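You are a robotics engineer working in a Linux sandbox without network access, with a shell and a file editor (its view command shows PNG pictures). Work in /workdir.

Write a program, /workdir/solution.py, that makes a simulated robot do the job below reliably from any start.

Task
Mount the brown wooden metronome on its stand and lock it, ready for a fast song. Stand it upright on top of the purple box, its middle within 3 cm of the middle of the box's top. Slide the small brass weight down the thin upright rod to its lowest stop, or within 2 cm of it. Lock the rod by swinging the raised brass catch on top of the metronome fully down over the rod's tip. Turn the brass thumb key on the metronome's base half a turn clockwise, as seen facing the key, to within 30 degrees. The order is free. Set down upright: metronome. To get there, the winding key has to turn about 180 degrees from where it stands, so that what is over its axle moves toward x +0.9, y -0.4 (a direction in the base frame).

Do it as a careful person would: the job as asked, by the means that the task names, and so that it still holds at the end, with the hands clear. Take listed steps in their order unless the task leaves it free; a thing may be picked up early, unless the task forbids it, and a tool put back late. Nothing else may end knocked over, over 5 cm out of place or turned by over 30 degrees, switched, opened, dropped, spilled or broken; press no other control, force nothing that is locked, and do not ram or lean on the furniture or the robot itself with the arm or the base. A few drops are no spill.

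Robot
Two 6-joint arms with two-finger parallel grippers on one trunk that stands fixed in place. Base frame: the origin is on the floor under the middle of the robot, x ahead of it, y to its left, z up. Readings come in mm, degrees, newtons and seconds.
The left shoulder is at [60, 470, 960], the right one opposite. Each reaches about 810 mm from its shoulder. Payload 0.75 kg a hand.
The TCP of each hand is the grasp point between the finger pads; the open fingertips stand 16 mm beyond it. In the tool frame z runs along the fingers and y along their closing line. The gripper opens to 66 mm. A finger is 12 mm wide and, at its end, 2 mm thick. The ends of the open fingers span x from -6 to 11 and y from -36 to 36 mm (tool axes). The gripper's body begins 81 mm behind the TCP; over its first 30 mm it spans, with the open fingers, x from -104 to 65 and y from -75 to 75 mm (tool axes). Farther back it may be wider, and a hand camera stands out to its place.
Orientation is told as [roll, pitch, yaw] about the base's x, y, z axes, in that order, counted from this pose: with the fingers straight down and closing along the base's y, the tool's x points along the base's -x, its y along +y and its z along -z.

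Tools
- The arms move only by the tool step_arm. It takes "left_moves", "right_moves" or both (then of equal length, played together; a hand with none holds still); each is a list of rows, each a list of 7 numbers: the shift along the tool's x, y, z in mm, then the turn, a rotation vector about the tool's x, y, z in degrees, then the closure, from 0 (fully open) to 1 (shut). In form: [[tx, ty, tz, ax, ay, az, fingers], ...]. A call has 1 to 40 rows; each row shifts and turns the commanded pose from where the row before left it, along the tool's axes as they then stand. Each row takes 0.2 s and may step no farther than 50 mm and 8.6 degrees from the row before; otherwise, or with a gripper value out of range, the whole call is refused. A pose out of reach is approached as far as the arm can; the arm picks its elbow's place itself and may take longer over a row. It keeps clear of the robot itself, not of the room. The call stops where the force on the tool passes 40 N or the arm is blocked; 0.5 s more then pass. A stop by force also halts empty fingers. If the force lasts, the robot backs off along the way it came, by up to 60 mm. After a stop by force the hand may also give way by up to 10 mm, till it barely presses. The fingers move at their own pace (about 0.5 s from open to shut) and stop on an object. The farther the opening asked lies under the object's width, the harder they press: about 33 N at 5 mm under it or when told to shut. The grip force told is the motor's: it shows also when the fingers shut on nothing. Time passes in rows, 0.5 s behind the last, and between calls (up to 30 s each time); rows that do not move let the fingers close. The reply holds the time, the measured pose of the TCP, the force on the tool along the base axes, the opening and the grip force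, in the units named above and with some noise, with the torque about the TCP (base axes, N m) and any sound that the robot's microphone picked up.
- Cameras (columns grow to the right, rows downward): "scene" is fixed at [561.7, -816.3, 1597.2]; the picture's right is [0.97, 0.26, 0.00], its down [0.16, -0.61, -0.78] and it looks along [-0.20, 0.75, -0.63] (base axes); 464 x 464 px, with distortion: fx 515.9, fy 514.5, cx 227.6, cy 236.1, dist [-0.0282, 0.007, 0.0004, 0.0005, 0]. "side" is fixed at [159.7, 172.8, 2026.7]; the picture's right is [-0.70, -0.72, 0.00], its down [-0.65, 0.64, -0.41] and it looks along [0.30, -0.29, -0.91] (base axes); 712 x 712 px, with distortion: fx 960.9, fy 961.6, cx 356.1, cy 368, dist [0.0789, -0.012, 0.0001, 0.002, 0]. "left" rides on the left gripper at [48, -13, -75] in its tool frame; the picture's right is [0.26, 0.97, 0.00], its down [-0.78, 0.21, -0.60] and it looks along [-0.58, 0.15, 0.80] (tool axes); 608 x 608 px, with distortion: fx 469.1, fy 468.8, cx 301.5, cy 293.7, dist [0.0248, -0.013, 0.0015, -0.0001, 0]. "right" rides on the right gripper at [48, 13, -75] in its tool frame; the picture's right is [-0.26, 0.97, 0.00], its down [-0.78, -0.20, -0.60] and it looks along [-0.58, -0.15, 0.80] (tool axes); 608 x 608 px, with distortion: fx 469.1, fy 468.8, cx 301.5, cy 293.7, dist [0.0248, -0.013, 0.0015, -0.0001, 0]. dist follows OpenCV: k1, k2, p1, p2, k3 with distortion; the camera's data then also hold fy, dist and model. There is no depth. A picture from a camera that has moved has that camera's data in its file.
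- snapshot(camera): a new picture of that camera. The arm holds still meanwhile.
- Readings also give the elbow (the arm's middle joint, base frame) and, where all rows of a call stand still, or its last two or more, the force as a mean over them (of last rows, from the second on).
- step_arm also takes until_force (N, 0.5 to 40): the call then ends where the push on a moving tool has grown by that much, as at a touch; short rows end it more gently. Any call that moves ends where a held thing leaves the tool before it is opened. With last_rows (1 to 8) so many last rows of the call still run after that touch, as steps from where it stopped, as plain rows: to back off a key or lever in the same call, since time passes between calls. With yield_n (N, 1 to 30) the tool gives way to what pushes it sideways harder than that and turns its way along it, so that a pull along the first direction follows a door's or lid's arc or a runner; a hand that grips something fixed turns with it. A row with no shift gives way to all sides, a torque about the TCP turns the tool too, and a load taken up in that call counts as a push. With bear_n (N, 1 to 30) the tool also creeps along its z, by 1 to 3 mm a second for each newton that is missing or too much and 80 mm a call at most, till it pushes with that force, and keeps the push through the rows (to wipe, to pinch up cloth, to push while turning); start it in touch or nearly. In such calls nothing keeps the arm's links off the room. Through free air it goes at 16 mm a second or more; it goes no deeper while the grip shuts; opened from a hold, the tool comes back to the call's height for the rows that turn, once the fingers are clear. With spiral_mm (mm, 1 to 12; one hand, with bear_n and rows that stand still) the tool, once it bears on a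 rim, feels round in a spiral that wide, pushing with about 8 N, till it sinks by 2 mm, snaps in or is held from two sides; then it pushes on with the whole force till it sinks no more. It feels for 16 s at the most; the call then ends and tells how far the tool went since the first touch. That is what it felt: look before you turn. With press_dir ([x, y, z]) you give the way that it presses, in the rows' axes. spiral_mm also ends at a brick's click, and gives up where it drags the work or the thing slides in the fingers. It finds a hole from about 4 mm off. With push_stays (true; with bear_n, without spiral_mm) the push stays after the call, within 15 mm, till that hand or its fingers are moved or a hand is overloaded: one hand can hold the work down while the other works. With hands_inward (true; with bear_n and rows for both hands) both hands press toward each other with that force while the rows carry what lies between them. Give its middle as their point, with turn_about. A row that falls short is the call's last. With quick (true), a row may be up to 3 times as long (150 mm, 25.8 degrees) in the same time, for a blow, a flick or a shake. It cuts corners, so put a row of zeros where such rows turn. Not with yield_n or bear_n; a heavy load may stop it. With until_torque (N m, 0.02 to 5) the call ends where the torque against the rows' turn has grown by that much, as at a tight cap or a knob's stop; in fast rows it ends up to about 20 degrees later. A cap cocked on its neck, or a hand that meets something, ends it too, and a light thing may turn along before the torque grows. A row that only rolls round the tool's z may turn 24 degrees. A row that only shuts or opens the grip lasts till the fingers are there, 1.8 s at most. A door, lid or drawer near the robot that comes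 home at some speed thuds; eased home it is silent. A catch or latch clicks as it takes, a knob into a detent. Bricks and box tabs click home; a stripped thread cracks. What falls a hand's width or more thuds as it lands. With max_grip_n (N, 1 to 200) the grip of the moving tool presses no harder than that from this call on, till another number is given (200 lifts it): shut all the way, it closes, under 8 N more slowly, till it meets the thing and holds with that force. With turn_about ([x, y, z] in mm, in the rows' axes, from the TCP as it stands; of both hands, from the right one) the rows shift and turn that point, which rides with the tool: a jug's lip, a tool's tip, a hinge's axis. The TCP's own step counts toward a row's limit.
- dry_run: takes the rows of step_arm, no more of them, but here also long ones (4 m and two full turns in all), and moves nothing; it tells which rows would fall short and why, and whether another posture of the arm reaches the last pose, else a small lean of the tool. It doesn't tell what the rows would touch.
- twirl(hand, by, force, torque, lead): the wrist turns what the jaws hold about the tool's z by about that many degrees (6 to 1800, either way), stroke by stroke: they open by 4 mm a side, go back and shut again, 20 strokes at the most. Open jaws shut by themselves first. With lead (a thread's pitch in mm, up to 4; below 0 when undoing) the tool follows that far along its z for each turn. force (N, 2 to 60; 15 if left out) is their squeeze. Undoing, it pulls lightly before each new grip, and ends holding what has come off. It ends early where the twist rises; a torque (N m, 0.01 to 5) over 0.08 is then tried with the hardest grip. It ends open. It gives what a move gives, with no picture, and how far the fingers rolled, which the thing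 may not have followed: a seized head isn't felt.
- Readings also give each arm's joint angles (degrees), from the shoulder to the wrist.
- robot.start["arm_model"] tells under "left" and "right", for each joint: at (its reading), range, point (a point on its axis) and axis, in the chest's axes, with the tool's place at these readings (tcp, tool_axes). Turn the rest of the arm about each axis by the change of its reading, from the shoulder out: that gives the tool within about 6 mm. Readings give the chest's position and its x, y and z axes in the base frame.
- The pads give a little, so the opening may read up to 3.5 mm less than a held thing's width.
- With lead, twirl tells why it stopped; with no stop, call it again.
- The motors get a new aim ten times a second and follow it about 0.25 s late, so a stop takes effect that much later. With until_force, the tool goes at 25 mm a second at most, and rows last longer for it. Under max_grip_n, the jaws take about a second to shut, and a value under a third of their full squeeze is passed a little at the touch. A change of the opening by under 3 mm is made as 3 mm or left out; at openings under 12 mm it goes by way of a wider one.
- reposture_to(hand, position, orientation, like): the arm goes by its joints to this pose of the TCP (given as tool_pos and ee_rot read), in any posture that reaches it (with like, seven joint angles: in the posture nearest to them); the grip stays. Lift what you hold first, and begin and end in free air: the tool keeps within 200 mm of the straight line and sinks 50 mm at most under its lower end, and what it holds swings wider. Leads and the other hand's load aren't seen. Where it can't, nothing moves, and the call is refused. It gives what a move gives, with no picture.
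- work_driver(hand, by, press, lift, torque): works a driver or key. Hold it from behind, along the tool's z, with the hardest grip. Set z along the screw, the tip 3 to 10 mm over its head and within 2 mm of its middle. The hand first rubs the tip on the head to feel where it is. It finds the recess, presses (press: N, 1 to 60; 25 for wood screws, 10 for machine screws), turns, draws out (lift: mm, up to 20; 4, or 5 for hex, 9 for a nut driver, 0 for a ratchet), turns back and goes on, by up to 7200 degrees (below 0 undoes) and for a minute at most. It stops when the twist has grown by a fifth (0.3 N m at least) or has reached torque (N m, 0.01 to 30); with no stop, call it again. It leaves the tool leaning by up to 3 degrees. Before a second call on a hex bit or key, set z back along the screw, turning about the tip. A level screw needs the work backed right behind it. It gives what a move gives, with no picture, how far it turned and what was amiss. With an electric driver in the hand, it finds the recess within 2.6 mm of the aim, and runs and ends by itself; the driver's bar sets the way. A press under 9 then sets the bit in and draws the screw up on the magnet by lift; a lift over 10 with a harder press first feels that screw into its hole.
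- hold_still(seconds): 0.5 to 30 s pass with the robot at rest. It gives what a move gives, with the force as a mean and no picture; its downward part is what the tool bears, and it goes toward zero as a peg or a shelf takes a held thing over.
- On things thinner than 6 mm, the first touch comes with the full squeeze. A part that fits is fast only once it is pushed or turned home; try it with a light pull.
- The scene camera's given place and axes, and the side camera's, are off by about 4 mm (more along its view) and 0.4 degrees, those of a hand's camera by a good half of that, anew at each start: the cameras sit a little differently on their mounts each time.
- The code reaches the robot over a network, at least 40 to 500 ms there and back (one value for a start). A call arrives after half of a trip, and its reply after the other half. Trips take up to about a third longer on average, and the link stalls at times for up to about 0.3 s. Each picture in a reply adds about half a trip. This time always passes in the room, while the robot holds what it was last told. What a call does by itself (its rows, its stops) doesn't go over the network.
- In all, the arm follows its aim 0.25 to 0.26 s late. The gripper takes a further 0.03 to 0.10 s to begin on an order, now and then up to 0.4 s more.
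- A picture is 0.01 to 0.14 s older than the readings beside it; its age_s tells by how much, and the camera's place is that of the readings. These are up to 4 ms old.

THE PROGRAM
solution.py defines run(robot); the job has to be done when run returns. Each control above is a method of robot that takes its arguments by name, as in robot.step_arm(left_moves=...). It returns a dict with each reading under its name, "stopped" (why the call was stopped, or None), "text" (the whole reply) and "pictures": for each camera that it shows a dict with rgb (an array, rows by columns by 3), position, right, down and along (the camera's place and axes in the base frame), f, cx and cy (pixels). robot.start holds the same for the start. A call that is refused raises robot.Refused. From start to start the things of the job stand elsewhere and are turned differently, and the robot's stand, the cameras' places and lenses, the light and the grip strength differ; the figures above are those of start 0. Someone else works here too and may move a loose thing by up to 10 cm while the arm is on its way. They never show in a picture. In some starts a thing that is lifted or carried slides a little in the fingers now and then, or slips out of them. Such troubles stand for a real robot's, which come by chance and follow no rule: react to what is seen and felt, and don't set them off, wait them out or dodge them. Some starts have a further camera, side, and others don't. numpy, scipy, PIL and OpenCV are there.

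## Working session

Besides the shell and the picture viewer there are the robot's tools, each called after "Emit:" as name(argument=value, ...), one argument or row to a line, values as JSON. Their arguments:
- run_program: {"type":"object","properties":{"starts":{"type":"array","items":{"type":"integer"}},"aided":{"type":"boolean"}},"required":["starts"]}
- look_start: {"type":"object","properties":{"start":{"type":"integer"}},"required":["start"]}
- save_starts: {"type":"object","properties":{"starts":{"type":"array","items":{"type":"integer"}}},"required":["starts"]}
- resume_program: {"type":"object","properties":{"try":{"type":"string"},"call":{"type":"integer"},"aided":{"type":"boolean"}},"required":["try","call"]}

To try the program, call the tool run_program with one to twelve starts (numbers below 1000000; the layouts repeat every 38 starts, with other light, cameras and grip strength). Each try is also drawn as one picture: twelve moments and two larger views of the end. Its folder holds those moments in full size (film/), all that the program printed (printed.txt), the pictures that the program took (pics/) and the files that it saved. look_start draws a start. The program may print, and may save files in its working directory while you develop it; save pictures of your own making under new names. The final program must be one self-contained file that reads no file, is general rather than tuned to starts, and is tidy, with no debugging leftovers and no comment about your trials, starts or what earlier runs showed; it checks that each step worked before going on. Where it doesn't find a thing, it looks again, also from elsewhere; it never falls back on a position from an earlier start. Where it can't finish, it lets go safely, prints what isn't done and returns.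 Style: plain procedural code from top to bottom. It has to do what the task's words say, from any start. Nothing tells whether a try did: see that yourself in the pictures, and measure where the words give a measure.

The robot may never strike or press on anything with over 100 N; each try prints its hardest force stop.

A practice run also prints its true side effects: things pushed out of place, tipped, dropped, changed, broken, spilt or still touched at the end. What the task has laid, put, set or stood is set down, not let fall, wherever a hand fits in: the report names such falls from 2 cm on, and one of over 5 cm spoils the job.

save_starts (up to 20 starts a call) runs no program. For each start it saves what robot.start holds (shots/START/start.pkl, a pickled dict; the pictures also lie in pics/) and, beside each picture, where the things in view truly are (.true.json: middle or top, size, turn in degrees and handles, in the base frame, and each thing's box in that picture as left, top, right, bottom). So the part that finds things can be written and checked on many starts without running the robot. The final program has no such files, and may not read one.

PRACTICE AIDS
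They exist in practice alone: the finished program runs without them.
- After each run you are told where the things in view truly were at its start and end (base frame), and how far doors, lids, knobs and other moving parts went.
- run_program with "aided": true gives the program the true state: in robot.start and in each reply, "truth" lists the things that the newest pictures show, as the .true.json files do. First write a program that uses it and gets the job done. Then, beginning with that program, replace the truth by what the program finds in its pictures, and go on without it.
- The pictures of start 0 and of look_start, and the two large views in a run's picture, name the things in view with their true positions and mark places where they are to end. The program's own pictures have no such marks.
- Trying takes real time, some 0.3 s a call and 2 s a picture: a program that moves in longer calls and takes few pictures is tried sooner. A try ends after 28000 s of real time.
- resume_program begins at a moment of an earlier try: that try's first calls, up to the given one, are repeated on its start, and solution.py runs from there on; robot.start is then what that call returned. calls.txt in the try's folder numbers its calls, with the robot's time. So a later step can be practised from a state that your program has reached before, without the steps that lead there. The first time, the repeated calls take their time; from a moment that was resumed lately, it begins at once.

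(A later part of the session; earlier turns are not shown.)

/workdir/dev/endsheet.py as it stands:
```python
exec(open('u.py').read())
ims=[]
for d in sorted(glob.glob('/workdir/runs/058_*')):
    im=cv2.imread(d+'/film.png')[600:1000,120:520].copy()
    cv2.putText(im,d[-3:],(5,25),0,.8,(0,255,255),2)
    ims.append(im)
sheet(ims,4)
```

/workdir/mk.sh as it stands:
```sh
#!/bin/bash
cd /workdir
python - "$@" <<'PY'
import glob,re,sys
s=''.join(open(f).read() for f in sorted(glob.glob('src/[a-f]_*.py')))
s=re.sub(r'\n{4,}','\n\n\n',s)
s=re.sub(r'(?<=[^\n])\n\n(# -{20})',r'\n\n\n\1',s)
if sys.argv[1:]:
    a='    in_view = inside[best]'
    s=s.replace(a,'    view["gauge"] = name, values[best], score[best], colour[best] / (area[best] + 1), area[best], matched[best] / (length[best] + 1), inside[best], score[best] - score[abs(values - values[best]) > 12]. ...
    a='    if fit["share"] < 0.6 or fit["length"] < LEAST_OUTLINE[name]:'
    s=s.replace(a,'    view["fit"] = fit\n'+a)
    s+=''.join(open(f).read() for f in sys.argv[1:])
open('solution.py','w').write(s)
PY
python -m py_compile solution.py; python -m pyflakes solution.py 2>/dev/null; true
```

```bash
cd /workdir && cat src/d_plan.py; cat runs/058_start341/calls.txt | sed -n 15,50p
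```

```text
# ---------------------------------------------------------------- the hand's ways, in the metronome's frame
# Each way begins with a far and a near place from which the hand's camera looks. At azimuth 0 the hand
# comes from the front, at 180 from behind.

def fingertip(y, z, pitch, azimuth=0):
    """Tool pose with the lowest corner of the fingertips at y, z in the rod's plane."""
    return shift(0, y, z) @ aimed(90 + azimuth, pitch) @ shift(-8, 0, -16)


def around(distance, z, pitch, azimuth):
    """Tool pose with the fingertips that far short of the tower's middle."""
    return shift(0, TOWER_MIDDLE, 0) @ turn("z", azimuth) @ fingertip(-distance, z, pitch)


def grasp_way(pitch, azimuth):
    """Takes the tower over the metronome's centre of mass."""
    last = {0: 11.5, 90: 3, 180: -8.5}[abs(azimuth)]
    return [around(distance, z, pitch, azimuth)
            for distance, z in ((155, 100 + 1.8 * pitch), (80, 143 + pitch), (42, 181), (last, 179))]


def weight_way(pitch, azimuth=0):
    """Straddles the rod between the weight and the catch, and comes down on the weight."""
    stops = (-140, 100 + 1.8 * pitch), (-75, 135 + pitch), (-42, 171), (-28.5, 170), (-28.5, WEIGHT_LOWEST - 2)
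    return [fingertip(y, z, pitch, azimuth) for y, z in stops]


def catch_way(pitch, azimuth):
    """Comes down behind the raised catch and follows it through its arc."""
    outside = (155, 110 + 1.8 * pitch), (95, 195 + 0.7 * pitch), (70, 274)
    arc = (8, 274), (8, 251), (-8, 249), (-18, 243), (-25, 232), (-27.5, 224), (-27.5, 218)
    return ([around(distance, z, pitch, azimuth) for distance, z in outside]
            + [fingertip(y, z, pitch, azimuth) for y, z in arc])


def key_pose(y, angle):
    """Level tool on the key's axle, its fingers lying flat on a key that stands at this angle."""
    return shift(KEY_AXLE[0], y, KEY_AXLE[2]) @ aimed(90, 0, angle - 90)


def key_way(start, end):
    """Takes the key by its flats, turns it and draws back."""
    turning = [key_pose(-71, angle) for angle in np.linspace(start, end, 7)]
    return [key_pose(-185, start), key_pose(-140, start), *turning, key_pose(-140, end)]


def room_between(metronome, box):
    """The room between the footprints of the two things; under 0 where they overlap."""
    outlines = carried(metronome, FOOTPRINT), carried(box, box_parts()["box"])
    own, other = (outline @ np.c_[metronome[:3, :2], box[:3, :2]] for outline in outlines)
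    return np.maximum(own.min(0) - other.max(0), other.min(0) - own.max(0)).max()


def carry_way(start, goal, box):
    """The poses of the carried metronome: low over the table, half way up near the box, and just clear over it."""
    length, swing = level_distance(start, goal), wrap(yaw_of(goal) - yaw_of(start))
    shares = np.linspace(0, 1, 2 + int(max(length / 24, abs(swing) / 15)))
    poses = [standing(*(start[:3, 3] + s * (goal[:3, 3] - start[:3, 3])), yaw_of(start) + s * swing) for s in shares]
    for pose in poses:
        heights = BOX_SIZE[2] + 25, HALF_WAY_UP, HALF_WAY_UP, 20
        pose[2, 3] = TABLE_Z + np.interp(room_between(pose, box), (33, 48, 74, 90), heights)
    return poses


def tipping_way(start, goal):
    """The poses of the fallen metronome as it is raised by its tower, its foot just clear of the table."""
    return [footed(pose, TABLE_Z + 18) for pose in between(start, goal, 25, 8)]


# ---------------------------------------------------------------- planning

def obstacles_for(hand, metronome, box, touching=False):
    """What an arm has to keep clear of: the box, the other arm, the room's sides, the table's far part."""
    far = max(metronome[0, 3], box[0, 3]) + 140
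    blocks = [(box, (-48, -75, 0), (48, 75, 65)), (shift(0, 470 * MIRROR[hand], 0), (-60, -80, 900), (400, 80, 1500)),
              (np.eye(4), (-999, 660, 0), (2000, 999, 2000)), (np.eye(4), (-999, -999, 0), (2000, -660, 2000)),
              (np.eye(4), (far, -999, 0), (2000, 999, TABLE_Z + 130))]
    if not touching:
        blocks += [(metronome, (-55, -75, 0), (55, 45, 60)), (metronome, (-45, -45, 60), (45, 40, 262))]
    return [(pose, np.array(low), np.array(high)) for pose, low, high in blocks]


def ease(hand, flip, poses, obstacles=None):
    """How easily an arm follows these poses with its wrist flipped or not: up to 1, and under 0 where it can't.

    An empty hand has obstacles, and goes the same way back; the friction of a stretched arm then reads as a large
    force. A hand without obstacles is loaded, and the shoulder must be strong enough wherever it has to lift.
    """
    first = postures(hand, poses[0])
    path = joint_path(hand, poses, first[flip]) if first else None
    if path is None:
        return -1
    path = np.array(path)
    span = 2 * 303 * np.cos(np.radians(path[:, 2] - ELBOW_BEND) / 2)
    margins = [1, (np.minimum(path - JOINT_LIMITS[:, 0], JOINT_LIMITS[:, 1] - path).min() - 5) / 15,
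               (path[:, 2].min() - 36) / 24, (span.min() - 170) / 60, ((path[:, 4] * (-1) ** flip).min() - 8) / 12]
    if obstacles is None:
        lifting = [path[0]] + [a for a, b in zip(path[1:], path[2:-1]) if b[1] < a[1]]
        margins += [(SHOULDER_LIFTS - shoulder_load(hand, joints)) / 40 for joints in lifting]
    elif min(margins) > 0:
        margins += [(path[:, 2].min() - 44) / 18, (min(clearance(hand, q, obstacles) for q in path) - 2) / 10]
    return min(margins) - abs(path[:, 3]).max() / 2000


def cost_of(step):
    return 0.5 + 2 * (1 - step["score"]) ** 2 + 0.7 / step["score"]


def ways_for(kind, key_turn):
    """The ways to do a kind of step, each under its pitch and azimuth, with how well it suits."""
    if kind == "key":
        return {(0, 0): (key_way(*key_turn), 1)}
    steep, any_pitch = (40, 30, 50), (30, 20, 40, 10, 50, 0)
    make, sides = {
        "catch": (catch_way, {0: (1, steep + (20,)), 45: (0.85, steep + (20,)), 90: (0.8, steep + (20, 10, 0)),
                              135: (0.8, steep), 180: (0.8, steep)}),
        "rod": (weight_way, {0: (1, (30, 20, 37, 10))}),
        "weight": (weight_way, {0: (1, (30, 20, 37, 10))}),
        "carry": (grasp_way, {0: (1, any_pitch), 90: (0.75, steep + (20, 10)), 180: (1, any_pitch)})}[kind]
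    return {(pitch, wrap(sign * azimuth)): (make(pitch, sign * azimuth), merit - 0.02 * rank)
            for azimuth, (merit, pitches) in sides.items() for sign in (-1, 1) for rank, pitch in enumerate(pitches)}


def offers(kind, ways, metronome, box, failures):
    """The steps of one kind that an arm can do on the metronome in this pose, the easiest first."""
    found = []
    for hand in HANDS:
        obstacles = obstacles_for(hand, metronome, box, True)[kind == "key":]
        for angles, (way, merit) in ways.items():
            name, poses = (kind, hand, *angles), [metronome @ pose for pose in way]
            for flip, joints in enumerate(postures(hand, poses[0])):
                score = ease(hand, flip, poses, obstacles) * merit * 0.6 ** failures.count(name)
                if score > 0:
                    found.append({"kind": kind, "hand": hand, "name": name, "way": way, "flip": flip,
                                  "joints": joints, "score": score})
    return sorted(found, key=cost_of)


def resting_places(metronome, box):
    """Where the metronome stands, and where it may be put: on the box, or on the table between the two."""
    (x, y), (box_x, box_y) = metronome[:2, 3], box[:2, 3]
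    nearest = min(x, box_x, TABLE_NEAREST)
    spots = [(x, y)] + [(a, b) for a in (nearest, nearest + 70) if a < max(x, box_x)
                        for b in np.linspace(y, box_y, 2 + int(abs(box_y - y) / 80))]
    places = [metronome]
    for yaw in yaw_of(metronome) + np.arange(0, 360, 15):
        places.append(standing(box_x, box_y, TABLE_Z + BOX_SIZE[2], yaw))
        relays = [] if is_raised(metronome) else [standing(*spot, TABLE_Z, yaw) for spot in spots]
        places += [relay for relay in relays if room_between(relay, box) > 20]
    return places


def carry_ease(step, start, goal, box):
    path = [start] + carry_way(start, goal, box) + [goal]
    return ease(step["hand"], step["flip"], [pose @ step["way"][-1] for pose in path])


def plan_righting(metronome, box, failures):
    """A list of the one step that most easily tips the fallen metronome back onto its base, clear of the box."""
    ways, steps = ways_for("carry", None), []
    grips = {(step["name"], step["flip"]): step for step in offers("carry", ways, metronome, box, failures)}
    for drag, yaw in itertools.product((0, 45, 90, 135), range(0, 360, 15)):
        x, y, _ = carried(metronome, (0, 0, drag - 45))
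        goal = standing(max(x, TABLE_SAFE_FROM), y, TABLE_Z, yaw)
        swing, poses = norm(step_between(metronome, goal)[3:]), [metronome] + tipping_way(metronome, goal)
        for end in offers("carry", ways, goal, box, failures) if swing < 145 and room_between(goal, box) > 20 else ():
            grip = grips.get((end["name"], end["flip"]))
            if grip:
                score = min(grip["score"], end["score"], ease(end["hand"], end["flip"], poses @ end["way"][-1]))
                steps.append(dict(grip, kind="righting", goal=goal, score=score * (1.5 - swing / 180 - drag / 400)))
    return sorted((step for step in steps if step["score"] > 0), key=lambda step: -step["score"])[:1]


def plan(metronome, box, todo, key_turn, failures):
    """The cheapest list of steps that does what is left; the metronome may be set down and taken anew on the way.

    The catch comes first, since it only closes over a rod that stands upright, and the key comes last, since
    a wound metronome swings unless it is locked.
    """
    ways = {kind: ways_for(kind, key_turn) for kind in ("rod", "catch", "weight", "key", "carry")}
    places, known = resting_places(metronome, box), {}

    def possible(kind, place):
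        if (kind, place) not in known:
            known[kind, place] = offers(kind, ways[kind], places[place], box, failures)
        return known[kind, place]

    if todo[0] in ("rod", "catch") and possible(todo[0], 0):
        return possible(todo[0], 0)[:1]
    queue, done, order = [(0, 0, 0, tuple(todo), [])], set(), itertools.count(1)
    while queue:
        cost, _, place, left, steps = heapq.heappop(queue)
        last = steps[-1] if steps else {}
        if (place, left) in done:
            continue
        if "goal" in last and not last["weighed"]:
            score = min(last["score"], carry_ease(last, last["start"], last["goal"], box))
            if score > 0:
                weighed = dict(last, score=score, weighed=True)
                cost += cost_of(weighed) - cost_of(last)
                heapq.heappush(queue, (cost, next(order), place, left, steps[:-1] + [weighed]))
            continue
        if not left:
            return steps
        done.add((place, left))
        here = places[place]
        moves = [(step, place, left[0], 0) for step in possible(left[0], place)[:1] if left[0] != "carry"]
        grips = {(step["name"], step["flip"]): step for step in possible("carry", place)}
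        for goal, there in list(enumerate(places))[1:]:
            if is_raised(here) and not is_raised(there):
                continue
            extra = 1.5 + abs(wrap(yaw_of(there) - yaw_of(here))) / 300 + level_distance(here, there) / 1000
            for end in possible("carry", goal):
                grip = grips.get((end["name"], end["flip"]))
                if grip:
                    step = dict(grip, score=min(grip["score"], end["score"]), start=here, goal=there, weighed=False)
                    moves.append((step, goal, "carry" if is_raised(there) else None, extra))
        for step, goal, finished, extra in moves:
            rest = tuple(kind for kind in left if kind != finished)
            heapq.heappush(queue, (cost + cost_of(step) + extra, next(order), goal, rest, steps + [step]))
    return None
15 40.6 s step_arm
16 42.1 s step_arm
17 42.3 s snapshot
18 45.6 s step_arm
19 52.2 s step_arm
20 52.4 s snapshot
21 55.9 s step_arm
22 56.1 s snapshot
23 58.3 s snapshot
24 58.7 s snapshot
25 62.2 s step_arm
26 64.1 s step_arm
27 65.4 s step_arm
28 65.6 s snapshot
29 68.4 s step_arm
30 68.6 s snapshot
31 70.7 s step_arm
32 72.4 s step_arm
33 73.5 s step_arm
34 74.9 s step_arm
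35 79.2 s step_arm
36 80.3 s step_arm
37 80.5 s snapshot
38 81.9 s snapshot
39 82.2 s snapshot
40 89.4 s step_arm
41 89.6 s snapshot
42 89.9 s snapshot
43 109.4 s step_arm
44 109.6 s snapshot
45 113.1 s step_arm
46 113.3 s snapshot
47 115.7 s snapshot
48 116.1 s snapshot
49 120.3 s step_arm
50 122.2 s step_arm
```

Emit:
run_program(
  starts=[317,319,320,321,322,323,324,325,326,327,328,329],
)

```text
start 317: the program ran to its end; ended at 253 s after 101 calls; force stops 0; side effects: none; picture: runs/060_start317/film.png
truly, at the start (base frame, mm): metronome middle [423.0, 4.0, 993.0], turned 25.0 degrees; pedal box middle [552.0, 290.0, 912.0], turned 22.0 degrees; metronome weight middle [435.0, -21.0, 1033.0], slid to 45.0 (shut 0.0, open 90.0); metronome catch middle [430.0, -11.0, 1119.0], turned to 80.0 degrees (shut 0.0, open 80.0); winding key middle [472.0, -42.0, 910.0], turned to -0.0 degrees (shut 0.0, open 360.0)
truly, at the end (base frame, mm): metronome middle [558.0, 288.0, 1057.0], turned -139.0 degrees; pedal box middle [552.0, 290.0, 912.0], turned 22.0 degrees; metronome weight middle [539.0, 309.0, 1053.0], slid to -0.0 (shut 0.0, open 90.0); metronome catch middle [540.0, 308.0, 1164.0], turned to -0.0 degrees (shut 0.0, open 80.0); winding key middle [498.0, 318.0, 975.0], turned to 174.0 degrees (shut 0.0, open 360.0); metronome pendulum middle [539.0, 308.0, 1083.0], turned to 0.4 degrees (shut -28.0, open 28.0)
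truly, parts that move: metronome weight slides from 0 (shut) to 90 (open) mm: 45 at the start, -0 to 45 on the way, -0 at the end; metronome catch turns from 0 (shut) to 80 (open) degrees: 80 at the start, -0 to 80 on the way, -0 at the end; winding key turns from 0 (shut) to 360 (open) degrees: -0 at the start, -2.6 to 174 on the way, 174 at the end; metronome pendulum turns from -28 (shut) to 28 (open) degrees: 0 at the start, -0.4 to 0.4 on the way, 0.4 at the end
Done.

start 319: the program ran to its end; ended at 385 s after 166 calls; force stops 0; side effects: none; picture: runs/060_start319/film.png
truly, at the start (base frame, mm): metronome middle [481.0, -130.0, 993.0], turned -94.0 degrees; pedal box middle [447.0, 119.0, 912.0], turned 126.0 degrees; metronome weight middle [453.0, -128.0, 1033.0], slid to 45.0 (shut 0.0, open 90.0); metronome catch middle [465.0, -129.0, 1119.0], turned to 80.0 degrees (shut 0.0, open 80.0); winding key middle [417.0, -151.0, 910.0], turned to -0.0 degrees (shut 0.0, open 360.0); metronome pendulum middle [454.0, -128.0, 1018.0], turned to 0.0 degrees (shut -28.0, open 28.0)
truly, at the end (base frame, mm): metronome middle [451.0, 123.0, 1057.0], turned -51.0 degrees; pedal box middle [447.0, 119.0, 912.0], turned 126.0 degrees; metronome weight middle [430.0, 105.0, 1053.0], slid to -0.0 (shut 0.0, open 90.0); metronome catch middle [430.0, 106.0, 1164.0], turned to -0.0 degrees (shut 0.0, open 80.0); winding key middle [418.0, 65.0, 975.0], turned to 185.3 degrees (shut 0.0, open 360.0)
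truly, parts that move: metronome weight slides from 0 (shut) to 90 (open) mm: 45 at the start, -0 to 45 on the way, -0 at the end; metronome catch turns from 0 (shut) to 80 (open) degrees: 80 at the start, -0 to 80 on the way, -0 at the end; winding key turns from 0 (shut) to 360 (open) degrees: -0 at the start, -0 to 185.3 on the way, 185.3 at the end; metronome pendulum turns from -28 (shut) to 28 (open) degrees: 0 at the start, -0.1 to 0.4 on the way, 0.4 at the end
The carry step did not work; looking again.
The carry step did not work; looking again.
The carry step did not work; looking again.
The carry step did not work; looking again.
Done.

start 320: the program ran to its end; ended at 229 s after 95 calls; force stops 0; side effects: none; picture: runs/060_start320/film.png
truly, at the start (base frame, mm): metronome middle [495.0, -17.0, 993.0], turned -6.0 degrees; pedal box middle [584.0, 316.0, 912.0], turned 117.0 degrees; metronome weight middle [492.0, -45.0, 1033.0], slid to 45.0 (shut 0.0, open 90.0); metronome catch middle [493.0, -33.0, 1119.0], turned to 80.0 degrees (shut 0.0, open 80.0); winding key middle [513.0, -82.0, 910.0], turned to -0.0 degrees (shut 0.0, open 360.0)
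truly, at the end (base frame, mm): metronome middle [585.0, 317.0, 1057.0], turned -81.0 degrees; pedal box middle [584.0, 316.0, 912.0], turned 117.0 degrees; metronome weight middle [557.0, 312.0, 1053.0], slid to -0.0 (shut 0.0, open 90.0); metronome catch middle [558.0, 312.0, 1164.0], turned to -0.0 degrees (shut 0.0, open 80.0); winding key middle [527.0, 282.0, 975.0], turned to 179.7 degrees (shut 0.0, open 360.0); metronome pendulum middle [558.0, 312.0, 1083.0], turned to 0.4 degrees (shut -28.0, open 28.0)
truly, parts that move: metronome weight slides from 0 (shut) to 90 (open) mm: 45 at the start, -0 to 45 on the way, -0 at the end; metronome catch turns from 0 (shut) to 80 (open) degrees: 80 at the start, -0 to 80 on the way, -0 at the end; winding key turns from 0 (shut) to 360 (open) degrees: -0 at the start, -0.1 to 179.7 on the way, 179.7 at the end; metronome pendulum turns from -28 (shut) to 28 (open) degrees: 0 at the start, -0.4 to 0.4 on the way, 0.4 at the end
Done.

start 321: the program ran to its end; ended at 167 s after 74 calls; force stops 0; side effects: none; picture: runs/060_start321/film.png
truly, at the start (base frame, mm): metronome middle [307.0, -113.0, 993.0], turned 14.0 degrees; pedal box middle [440.0, 76.0, 912.0], turned -103.0 degrees; metronome weight middle [314.0, -140.0, 1033.0], slid to 45.0 (shut 0.0, open 90.0); metronome catch middle [311.0, -129.0, 1119.0], turned to 80.0 degrees (shut 0.0, open 80.0); winding key middle [346.0, -168.0, 910.0], turned to -0.0 degrees (shut 0.0, open 360.0); metronome pendulum middle [313.0, -139.0, 1018.0], turned to -0.0 degrees (shut -28.0, open 28.0)
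truly, at the end (base frame, mm): metronome middle [438.0, 77.0, 1057.0], turned -17.0 degrees; pedal box middle [440.0, 76.0, 912.0], turned -103.0 degrees; metronome weight middle [430.0, 50.0, 1053.0], slid to -0.0 (shut 0.0, open 90.0); metronome catch middle [430.0, 51.0, 1164.0], turned to -0.0 degrees (shut 0.0, open 80.0); winding key middle [443.0, 10.0, 975.0], turned to 179.7 degrees (shut 0.0, open 360.0)
truly, parts that move: metronome weight slides from 0 (shut) to 90 (open) mm: 45 at the start, -0 to 45 on the way, -0 at the end; metronome catch turns from 0 (shut) to 80 (open) degrees: 80 at the start, -0 to 80 on the way, -0 at the end; winding key turns from 0 (shut) to 360 (open) degrees: -0 at the start, -0 to 179.7 on the way, 179.7 at the end; metronome pendulum turns from -28 (shut) to 28 (open) degrees: -0 at the start, -0.3 to 0.4 on the way, 0.4 at the end
Done.

start 322: the program ran to its end; ended at 240 s after 98 calls; force stops 0; side effects: none; picture: runs/060_start322/film.png
truly, at the start (base frame, mm): metronome middle [415.0, -115.0, 993.0], turned 145.0 degrees; pedal box middle [586.0, 73.0, 912.0], turned -48.0 degrees; metronome weight middle [431.0, -92.0, 1033.0], slid to 45.0 (shut 0.0, open 90.0); metronome catch middle [424.0, -102.0, 1119.0], turned to 80.0 degrees (shut 0.0, open 80.0); winding key middle [430.0, -50.0, 910.0], turned to -0.0 degrees (shut 0.0, open 360.0); metronome pendulum middle [431.0, -93.0, 1018.0], turned to 0.0 degrees (shut -28.0, open 28.0)
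truly, at the end (base frame, mm): metronome middle [588.0, 69.0, 1057.0], turned -140.0 degrees; pedal box middle [586.0, 73.0, 912.0], turned -48.0 degrees; metronome weight middle [570.0, 90.0, 1053.0], slid to -0.0 (shut 0.0, open 90.0); metronome catch middle [571.0, 90.0, 1164.0], turned to -0.0 degrees (shut 0.0, open 80.0); winding key middle [529.0, 101.0, 975.0], turned to 178.8 degrees (shut 0.0, open 360.0)
truly, parts that move: metronome weight slides from 0 (shut) to 90 (open) mm: 45 at the start, -0 to 45 on the way, -0 at the end; metronome catch turns from 0 (shut) to 80 (open) degrees: 80 at the start, -0 to 80 on the way, -0 at the end; winding key turns from 0 (shut) to 360 (open) degrees: -0 at the start, -0.1 to 178.8 on the way, 178.8 at the end; metronome pendulum turns from -28 (shut) to 28 (open) degrees: 0 at the start, -0.1 to 0.4 on the way, 0.4 at the end
Done.

start 323: the program ran to its end; ended at 323 s after 123 calls; force stops 0; side effects: none; picture: runs/060_start323/film.png
truly, at the start (base frame, mm): metronome middle [402.0, -68.0, 993.0], turned 57.0 degrees; pedal box middle [703.0, 112.0, 912.0], turned -66.0 degrees; metronome weight middle [425.0, -83.0, 1033.0], slid to 45.0 (shut 0.0, open 90.0); metronome catch middle [416.0, -77.0, 1119.0], turned to 80.0 degrees (shut 0.0, open 80.0); winding key middle [468.0, -82.0, 910.0], turned to -0.0 degrees (shut 0.0, open 360.0); metronome pendulum middle [425.0, -83.0, 1018.0], turned to -0.0 degrees (shut -28.0, open 28.0)
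truly, at the end (base frame, mm): metronome middle [692.0, 114.0, 1057.0], turned -102.0 degrees; pedal box middle [703.0, 112.0, 912.0], turned -66.0 degrees; metronome weight middle [664.0, 119.0, 1053.0], slid to -0.0 (shut 0.0, open 90.0); metronome catch middle [665.0, 120.0, 1164.0], turned to -0.0 degrees (shut 0.0, open 80.0); winding key middle [626.0, 102.0, 975.0], turned to 177.8 degrees (shut 0.0, open 360.0)
truly, parts that move: metronome weight slides from 0 (shut) to 90 (open) mm: 45 at the start, -0 to 45 on the way, -0 at the end; metronome catch turns from 0 (shut) to 80 (open) degrees: 80 at the start, -0 to 80 on the way, -0 at the end; winding key turns from 0 (shut) to 360 (open) degrees: -0 at the start, -0 to 177.8 on the way, 177.8 at the end; metronome pendulum turns from -28 (shut) to 28 (open) degrees: -0 at the start, -0.3 to 0.4 on the way, 0.4 at the end
Done.

start 324: the program ran to its end; ended at 181 s after 76 calls; force stops 0; side effects: none; picture: runs/060_start324/film.png
truly, at the start (base frame, mm): metronome middle [474.0, 13.0, 993.0], turned 156.0 degrees; pedal box middle [614.0, 194.0, 912.0], turned -91.0 degrees; metronome weight middle [486.0, 38.0, 1033.0], slid to 45.0 (shut 0.0, open 90.0); metronome catch middle [481.0, 28.0, 1119.0], turned to 80.0 degrees (shut 0.0, open 80.0); winding key middle [477.0, 80.0, 910.0], turned to -0.0 degrees (shut 0.0, open 360.0)
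truly, at the end (base frame, mm): metronome middle [618.0, 192.0, 1057.0], turned -161.0 degrees; pedal box middle [614.0, 194.0, 912.0], turned -92.0 degrees; metronome weight middle [608.0, 218.0, 1053.0], slid to -0.0 (shut 0.0, open 90.0); metronome catch middle [609.0, 217.0, 1164.0], turned to -0.0 degrees (shut 0.0, open 80.0); winding key middle [574.0, 243.0, 975.0], turned to 178.3 degrees (shut 0.0, open 360.0)
truly, parts that move: metronome weight slides from 0 (shut) to 90 (open) mm: 45 at the start, -0 to 45 on the way, -0 at the end; metronome catch turns from 0 (shut) to 80 (open) degrees: 80 at the start, -0 to 80 on the way, -0 at the end; winding key turns from 0 (shut) to 360 (open) degrees: -0 at the start, -0.1 to 178.3 on the way, 178.3 at the end; metronome pendulum turns from -28 (shut) to 28 (open) degrees: 0 at the start, -0.4 to 0.4 on the way, 0.4 at the end
Done.

start 325: the program ran to its end; ended at 207 s after 100 calls; force stops 0; side effects: none; picture: runs/060_start325/film.png
truly, at the start (base frame, mm): metronome middle [381.0, -130.0, 993.0], turned -123.0 degrees; pedal box middle [556.0, 92.0, 912.0], turned 114.0 degrees; metronome weight middle [358.0, -115.0, 1033.0], slid to 45.0 (shut 0.0, open 90.0); metronome catch middle [367.0, -121.0, 1119.0], turned to 80.0 degrees (shut 0.0, open 80.0); winding key middle [315.0, -117.0, 910.0], turned to -0.0 degrees (shut 0.0, open 360.0); metronome pendulum middle [358.0, -115.0, 1018.0], turned to 0.0 degrees (shut -28.0, open 28.0)
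truly, at the end (base frame, mm): metronome middle [562.0, 88.0, 1057.0], turned -127.0 degrees; pedal box middle [556.0, 92.0, 912.0], turned 114.0 degrees; metronome weight middle [539.0, 105.0, 1053.0], slid to -0.0 (shut 0.0, open 90.0); metronome catch middle [540.0, 104.0, 1164.0], turned to -0.0 degrees (shut 0.0, open 80.0); winding key middle [497.0, 105.0, 975.0], turned to 178.9 degrees (shut 0.0, open 360.0)
truly, parts that move: metronome weight slides from 0 (shut) to 90 (open) mm: 45 at the start, -0 to 45 on the way, -0 at the end; metronome catch turns from 0 (shut) to 80 (open) degrees: 80 at the start, -0 to 80 on the way, -0 at the end; winding key turns from 0 (shut) to 360 (open) degrees: -0 at the start, -0 to 178.9 on the way, 178.9 at the end; metronome pendulum turns from -28 (shut) to 28 (open) degrees: 0 at the start, -0.4 to 0.4 on the way, 0.4 at the end
Done.

start 326: the program ran to its end; ended at 222 s after 95 calls; force stops 0; side effects: none; picture: runs/060_start326/film.png
truly, at the start (base frame, mm): metronome middle [340.0, -68.0, 993.0], turned 92.0 degrees; pedal box middle [619.0, 123.0, 912.0], turned -157.0 degrees; metronome weight middle [368.0, -67.0, 1033.0], slid to 45.0 (shut 0.0, open 90.0); metronome catch middle [356.0, -67.0, 1119.0], turned to 80.0 degrees (shut 0.0, open 80.0); winding key middle [402.0, -41.0, 910.0], turned to -0.0 degrees (shut 0.0, open 360.0); metronome pendulum middle [367.0, -67.0, 1018.0], turned to 0.0 degrees (shut -28.0, open 28.0)
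truly, at the end (base frame, mm): metronome middle [621.0, 118.0, 1057.0], turned -149.0 degrees; pedal box middle [619.0, 123.0, 912.0], turned -157.0 degrees; metronome weight middle [606.0, 142.0, 1053.0], slid to -0.0 (shut 0.0, open 90.0); metronome catch middle [607.0, 142.0, 1164.0], turned to -0.0 degrees (shut 0.0, open 80.0); winding key middle [567.0, 159.0, 975.0], turned to 179.1 degrees (shut 0.0, open 360.0)
truly, parts that move: metronome weight slides from 0 (shut) to 90 (open) mm: 45 at the start, -0 to 45 on the way, -0 at the end; metronome catch turns from 0 (shut) to 80 (open) degrees: 80 at the start, -0 to 80 on the way, -0 at the end; winding key turns from 0 (shut) to 360 (open) degrees: -0 at the start, -0.1 to 179.1 on the way, 179.1 at the end; metronome pendulum turns from -28 (shut) to 28 (open) degrees: 0 at the start, -0.4 to 0.4 on the way, 0.4 at the end
Done.

start 327: the program ran to its end; ended at 231 s after 97 calls; force stops 0; side effects: none; picture: runs/060_start327/film.png
truly, at the start (base frame, mm): metronome middle [336.0, -21.0, 993.0], turned 81.0 degrees; pedal box middle [556.0, 63.0, 912.0], turned -7.0 degrees; metronome weight middle [364.0, -25.0, 1033.0], slid to 45.0 (shut 0.0, open 90.0); metronome catch middle [352.0, -23.0, 1119.0], turned to 80.0 degrees (shut 0.0, open 80.0); winding key middle [401.0, -6.0, 910.0], turned to -0.0 degrees (shut 0.0, open 360.0)
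truly, at the end (base frame, mm): metronome middle [559.0, 65.0, 1057.0], turned -156.0 degrees; pedal box middle [556.0, 63.0, 912.0], turned -7.0 degrees; metronome weight middle [547.0, 90.0, 1053.0], slid to -0.0 (shut 0.0, open 90.0); metronome catch middle [548.0, 89.0, 1164.0], turned to -0.0 degrees (shut 0.0, open 80.0); winding key middle [510.0, 111.0, 975.0], turned to 179.8 degrees (shut 0.0, open 360.0)
truly, parts that move: metronome weight slides from 0 (shut) to 90 (open) mm: 45 at the start, -0 to 45 on the way, -0 at the end; metronome catch turns from 0 (shut) to 80 (open) degrees: 80 at the start, -0 to 80 on the way, -0 at the end; winding key turns from 0 (shut) to 360 (open) degrees: -0 at the start, -0 to 179.8 on the way, 179.8 at the end; metronome pendulum turns from -28 (shut) to 28 (open) degrees: 0 at the start, -0.4 to 0.4 on the way, 0.4 at the end
Done.

start 328: the program ran to its end; ended at 185 s after 82 calls; force stops 0; side effects: none; picture: runs/060_start328/film.png
truly, at the start (base frame, mm): metronome middle [445.0, -59.0, 993.0], turned 109.0 degrees; pedal box middle [507.0, 227.0, 912.0], turned -176.0 degrees; metronome weight middle [471.0, -50.0, 1033.0], slid to 45.0 (shut 0.0, open 90.0); metronome catch middle [460.0, -54.0, 1119.0], turned to 80.0 degrees (shut 0.0, open 80.0); winding key middle [496.0, -15.0, 910.0], turned to -0.0 degrees (shut 0.0, open 360.0)
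truly, at the end (base frame, mm): metronome middle [508.0, 223.0, 1057.0], turned -150.0 degrees; pedal box middle [507.0, 227.0, 912.0], turned -176.0 degrees; metronome weight middle [493.0, 247.0, 1053.0], slid to -0.0 (shut 0.0, open 90.0); metronome catch middle [494.0, 246.0, 1164.0], turned to -0.0 degrees (shut 0.0, open 80.0); winding key middle [455.0, 264.0, 975.0], turned to 179.7 degrees (shut 0.0, open 360.0); metronome pendulum middle [494.0, 246.0, 1083.0], turned to 0.4 degrees (shut -28.0, open 28.0)
truly, parts that move: metronome weight slides from 0 (shut) to 90 (open) mm: 45 at the start, -0 to 45 on the way, -0 at the end; metronome catch turns from 0 (shut) to 80 (open) degrees: 80 at the start, -0 to 80 on the way, -0 at the end; winding key turns from 0 (shut) to 360 (open) degrees: -0 at the start, -0.4 to 179.7 on the way, 179.7 at the end; metronome pendulum turns from -28 (shut) to 28 (open) degrees: 0 at the start, -0.4 to 0.4 on the way, 0.4 at the end
Done.

start 329: the program ran to its end; ended at 227 s after 97 calls; force stops 0; side effects: none; picture: runs/060_start329/film.png
truly, at the start (base frame, mm): metronome middle [409.0, -66.0, 993.0], turned -42.0 degrees; pedal box middle [612.0, 41.0, 912.0], turned -12.0 degrees; metronome weight middle [390.0, -87.0, 1033.0], slid to 45.0 (shut 0.0, open 90.0); metronome catch middle [398.0, -78.0, 1119.0], turned to 80.0 degrees (shut 0.0, open 80.0); winding key middle [386.0, -129.0, 910.0], turned to -0.0 degrees (shut 0.0, open 360.0); metronome pendulum middle [391.0, -86.0, 1018.0], turned to 0.0 degrees (shut -28.0, open 28.0)
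truly, at the end (base frame, mm): metronome middle [609.0, 40.0, 1057.0], turned -101.0 degrees; pedal box middle [612.0, 41.0, 912.0], turned -12.0 degrees; metronome weight middle [581.0, 45.0, 1053.0], slid to -0.0 (shut 0.0, open 90.0); metronome catch middle [582.0, 46.0, 1164.0], turned to -0.0 degrees (shut 0.0, open 80.0); winding key middle [543.0, 28.0, 975.0], turned to 174.5 degrees (shut 0.0, open 360.0)
truly, parts that move: metronome weight slides from 0 (shut) to 90 (open) mm: 45 at the start, -0 to 45 on the way, -0 at the end; metronome catch turns from 0 (shut) to 80 (open) degrees: 80 at the start, -0 to 80 on the way, -0 at the end; winding key turns from 0 (shut) to 360 (open) degrees: -0 at the start, -2.2 to 174.5 on the way, 174.5 at the end; metronome pendulum turns from -28 (shut) to 28 (open) degrees: 0 at the start, -0.4 to 0.4 on the way, 0.4 at the end
Done.
```

```bash
cd /workdir/dev && sed -i 's/058_/060_/' endsheet.py && python3 endsheet.py && cat ../runs/060_start319/calls.txt | awk '{printf "%s:%s:%s ", $1,$2,substr($4,1,4)} END {print ""}'
```

```text
1:1.1:repo 2:2.9:step 3:3.7:repo 4:5.5:step 5:5.5:snap 6:5.7:snap 7:20.8:step 8:20.9:snap 9:24.4:step 10:24.5:snap 11:27.9:step 12:29.9:step 13:31.8:step 14:37.2:step 15:40.4:step 16:42.2:step 17:42.3:snap 18:46.4:step 19:51.4:step 20:51.4:snap 21:55.0:step 22:55.1:snap 23:58.2:snap 24:58.4:snap 25:62.0:step 26:63.6:step 27:64.8:step 28:66.7:step 29:67.9:step 30:69.5:step 31:70.5:step 32:72.1:step 33:76.5:step 34:77.5:step 35:77.5:snap 36:79.1:snap 37:79.2:snap 38:82.2:repo 39:87.8:step 40:87.9:snap 41:88.0:snap 42:107.4:step 43:107.5:snap 44:111.2:step 45:111.3:snap 46:115.2:snap 47:115.4:snap 48:119.3:step 49:121.0:step 50:122.2:step 51:124.3:step 52:125.5:step 53:127.0:step 54:128.0:step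 55:130.1:step 56:134.7:step 57:135.6:step 58:135.7:snap 59:137.5:snap 60:137.6:snap 61:140.3:repo 62:146.5:step 63:146.6:snap 64:146.7:snap 65:166.2:step 66:166.3:snap 67:169.6:step 68:169.6:snap 69:172.1:snap 70:172.2:snap 71:175.9:step 72:177.7:step 73:178.9:step 74:179.0:snap 75:181.0:step 76:181.1:snap 77:182.3:step 78:183.9:step 79:184.9:step 80:186.4:step 81:190.8:step 82:191.8:step 83:191.9:snap 84:193.2:snap 85:193.3:snap 86:200.3:step 87:200.4:snap 88:200.5:snap 89:217.2:step 90:217.3:snap 91:220.8:step 92:220.9:snap 93:224.9:snap 94:225.1:snap 95:228.9:step 96:230.5:step 97:231.7:step 98:233.6:step 99:234.7:step 100:236.3:step 101:237.3:step 102:238.9:step 103:243.5:step 104:244.5:step 105:244.6:snap 106:246.1:snap 107:246.2:snap 108:253.8:step 109:253.8:snap 110:254.0:snap 111:274.9:step 112:275.0:snap 113:278.8:step 114:278.8:snap 115:282.3:snap 116:282.5:snap 117:286.0:step 118:287.0:step 119:288.6:step 120:290.3:step 121:291.7:step 122:293.3:step 123:296.1:step 124:296.1:snap 125:296.3:snap 126:300.6:step 127:301.9:step 128:302.9:step 129:305.0:step 130:309.2:step 131:310.1:step 132:310.2:snap 133:312.0:snap 134:312.1:snap 135:315.7:step 136:315.8:snap 137:319.4:step 138:319.5:snap 139:323.6:step 140:325.2:step 141:326.2:step 142:327.2:step 143:328.6:step 144:331.6:step 145:335.4:step 146:337.2:step 147:337.3:snap 148:343.2:step 149:343.3:snap 150:345.9:step 151:346.0:snap 152:348.6:step 153:350.2:step 154:352.0:step 155:353.2:step 156:359.6:step 157:361.7:step 158:364.4:step 159:366.1:step 160:366.1:snap 161:372.1:step 162:372.2:snap 163:375.6:step 164:375.9:snap 165:379.8:step 166:385.4:step 
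```

View /workdir/pics/t.png

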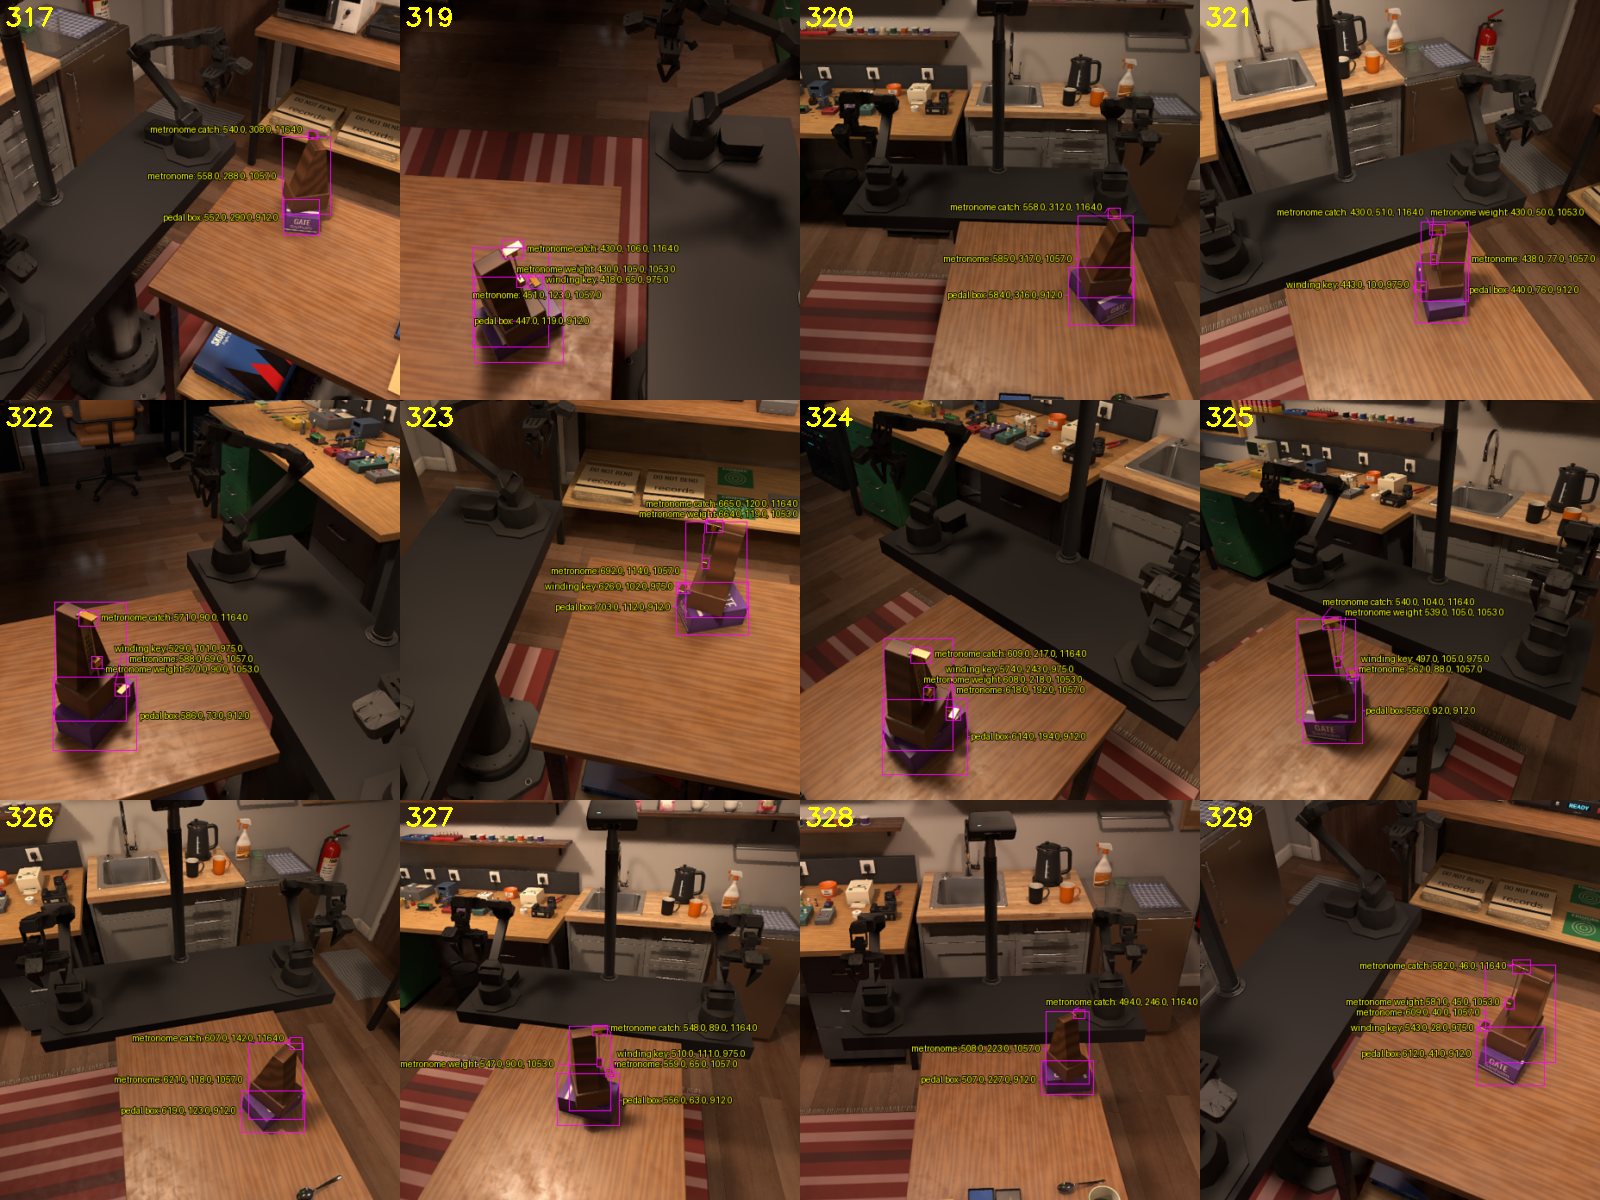

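View /workdir/runs/060_start319/film.png

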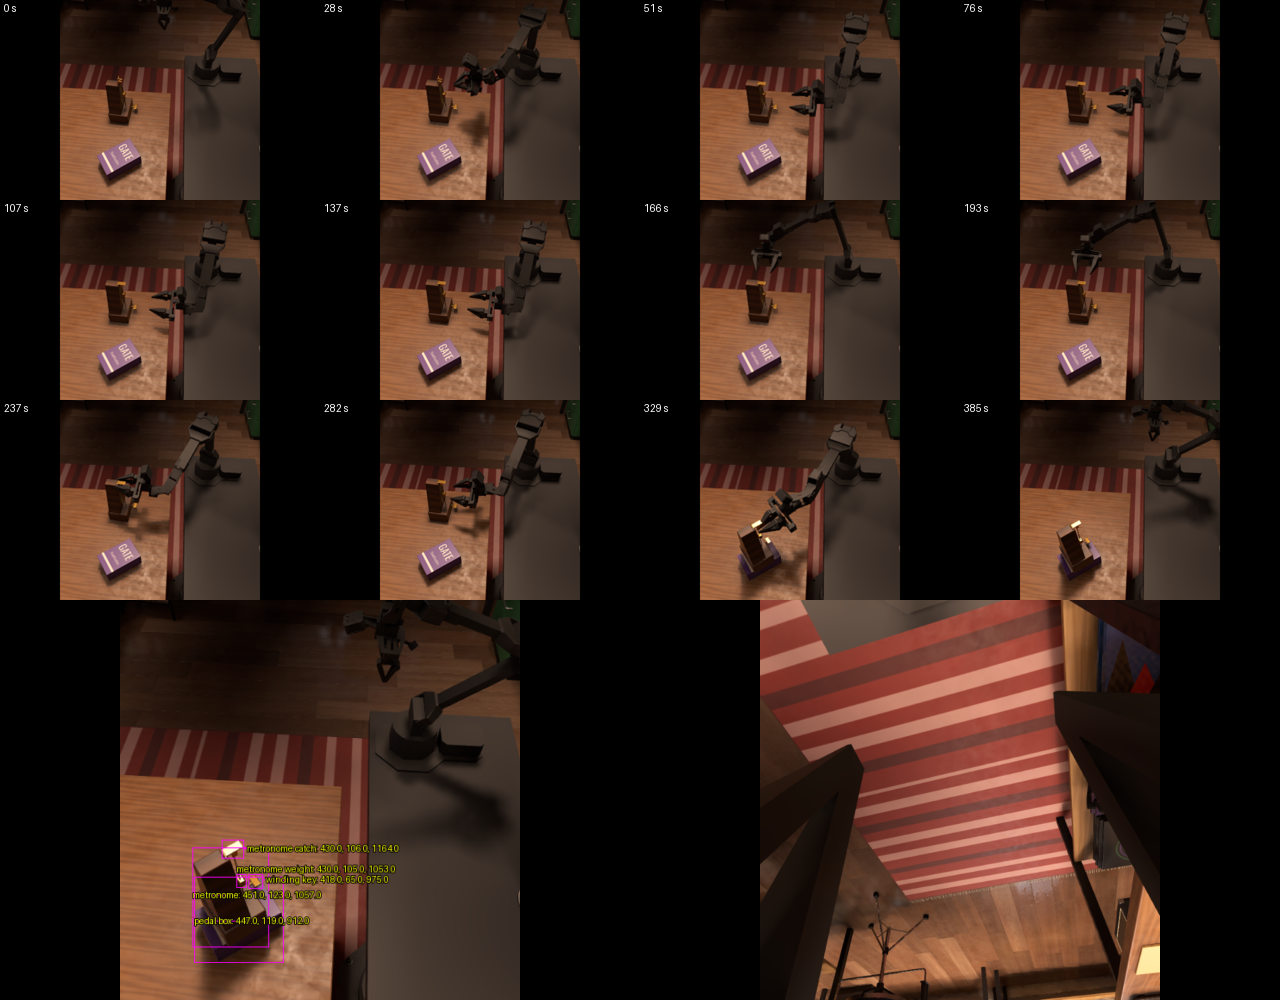

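```bash
cd /workdir && ./mk.sh dev/dbg.py
```

```text
(no output)
```

Emit:
run_program(
  starts=[319],
  aided=true,
)

```text
start 319: the program ran to its end; ended at 165 s after 73 calls; force stops 0; side effects: none; picture: runs/061_start319/film.png
truly, at the start (base frame, mm): metronome middle [481.0, -130.0, 993.0], turned -94.0 degrees; pedal box middle [447.0, 119.0, 912.0], turned 126.0 degrees; metronome weight middle [453.0, -128.0, 1033.0], slid to 45.0 (shut 0.0, open 90.0); metronome catch middle [465.0, -129.0, 1119.0], turned to 80.0 degrees (shut 0.0, open 80.0); winding key middle [417.0, -151.0, 910.0], turned to -0.0 degrees (shut 0.0, open 360.0); metronome pendulum middle [454.0, -128.0, 1018.0], turned to 0.0 degrees (shut -28.0, open 28.0)
truly, at the end (base frame, mm): metronome middle [448.0, 116.0, 1057.0], turned -49.0 degrees; pedal box middle [447.0, 119.0, 912.0], turned 126.0 degrees; metronome weight middle [427.0, 98.0, 1053.0], slid to -0.0 (shut 0.0, open 90.0); metronome catch middle [428.0, 99.0, 1164.0], turned to -0.0 degrees (shut 0.0, open 80.0); winding key middle [417.0, 57.0, 975.0], turned to 180.0 degrees (shut 0.0, open 360.0)
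truly, parts that move: metronome weight slides from 0 (shut) to 90 (open) mm: 45 at the start, -0 to 45 on the way, -0 at the end; metronome catch turns from 0 (shut) to 80 (open) degrees: 80 at the start, -0 to 80 on the way, -0 at the end; winding key turns from 0 (shut) to 360 (open) degrees: -0 at the start, -0.1 to 180 on the way, 180 at the end; metronome pendulum turns from -28 (shut) to 28 (open) degrees: 0 at the start, -0.3 to 0.4 on the way, 0.4 at the end
Done.
```

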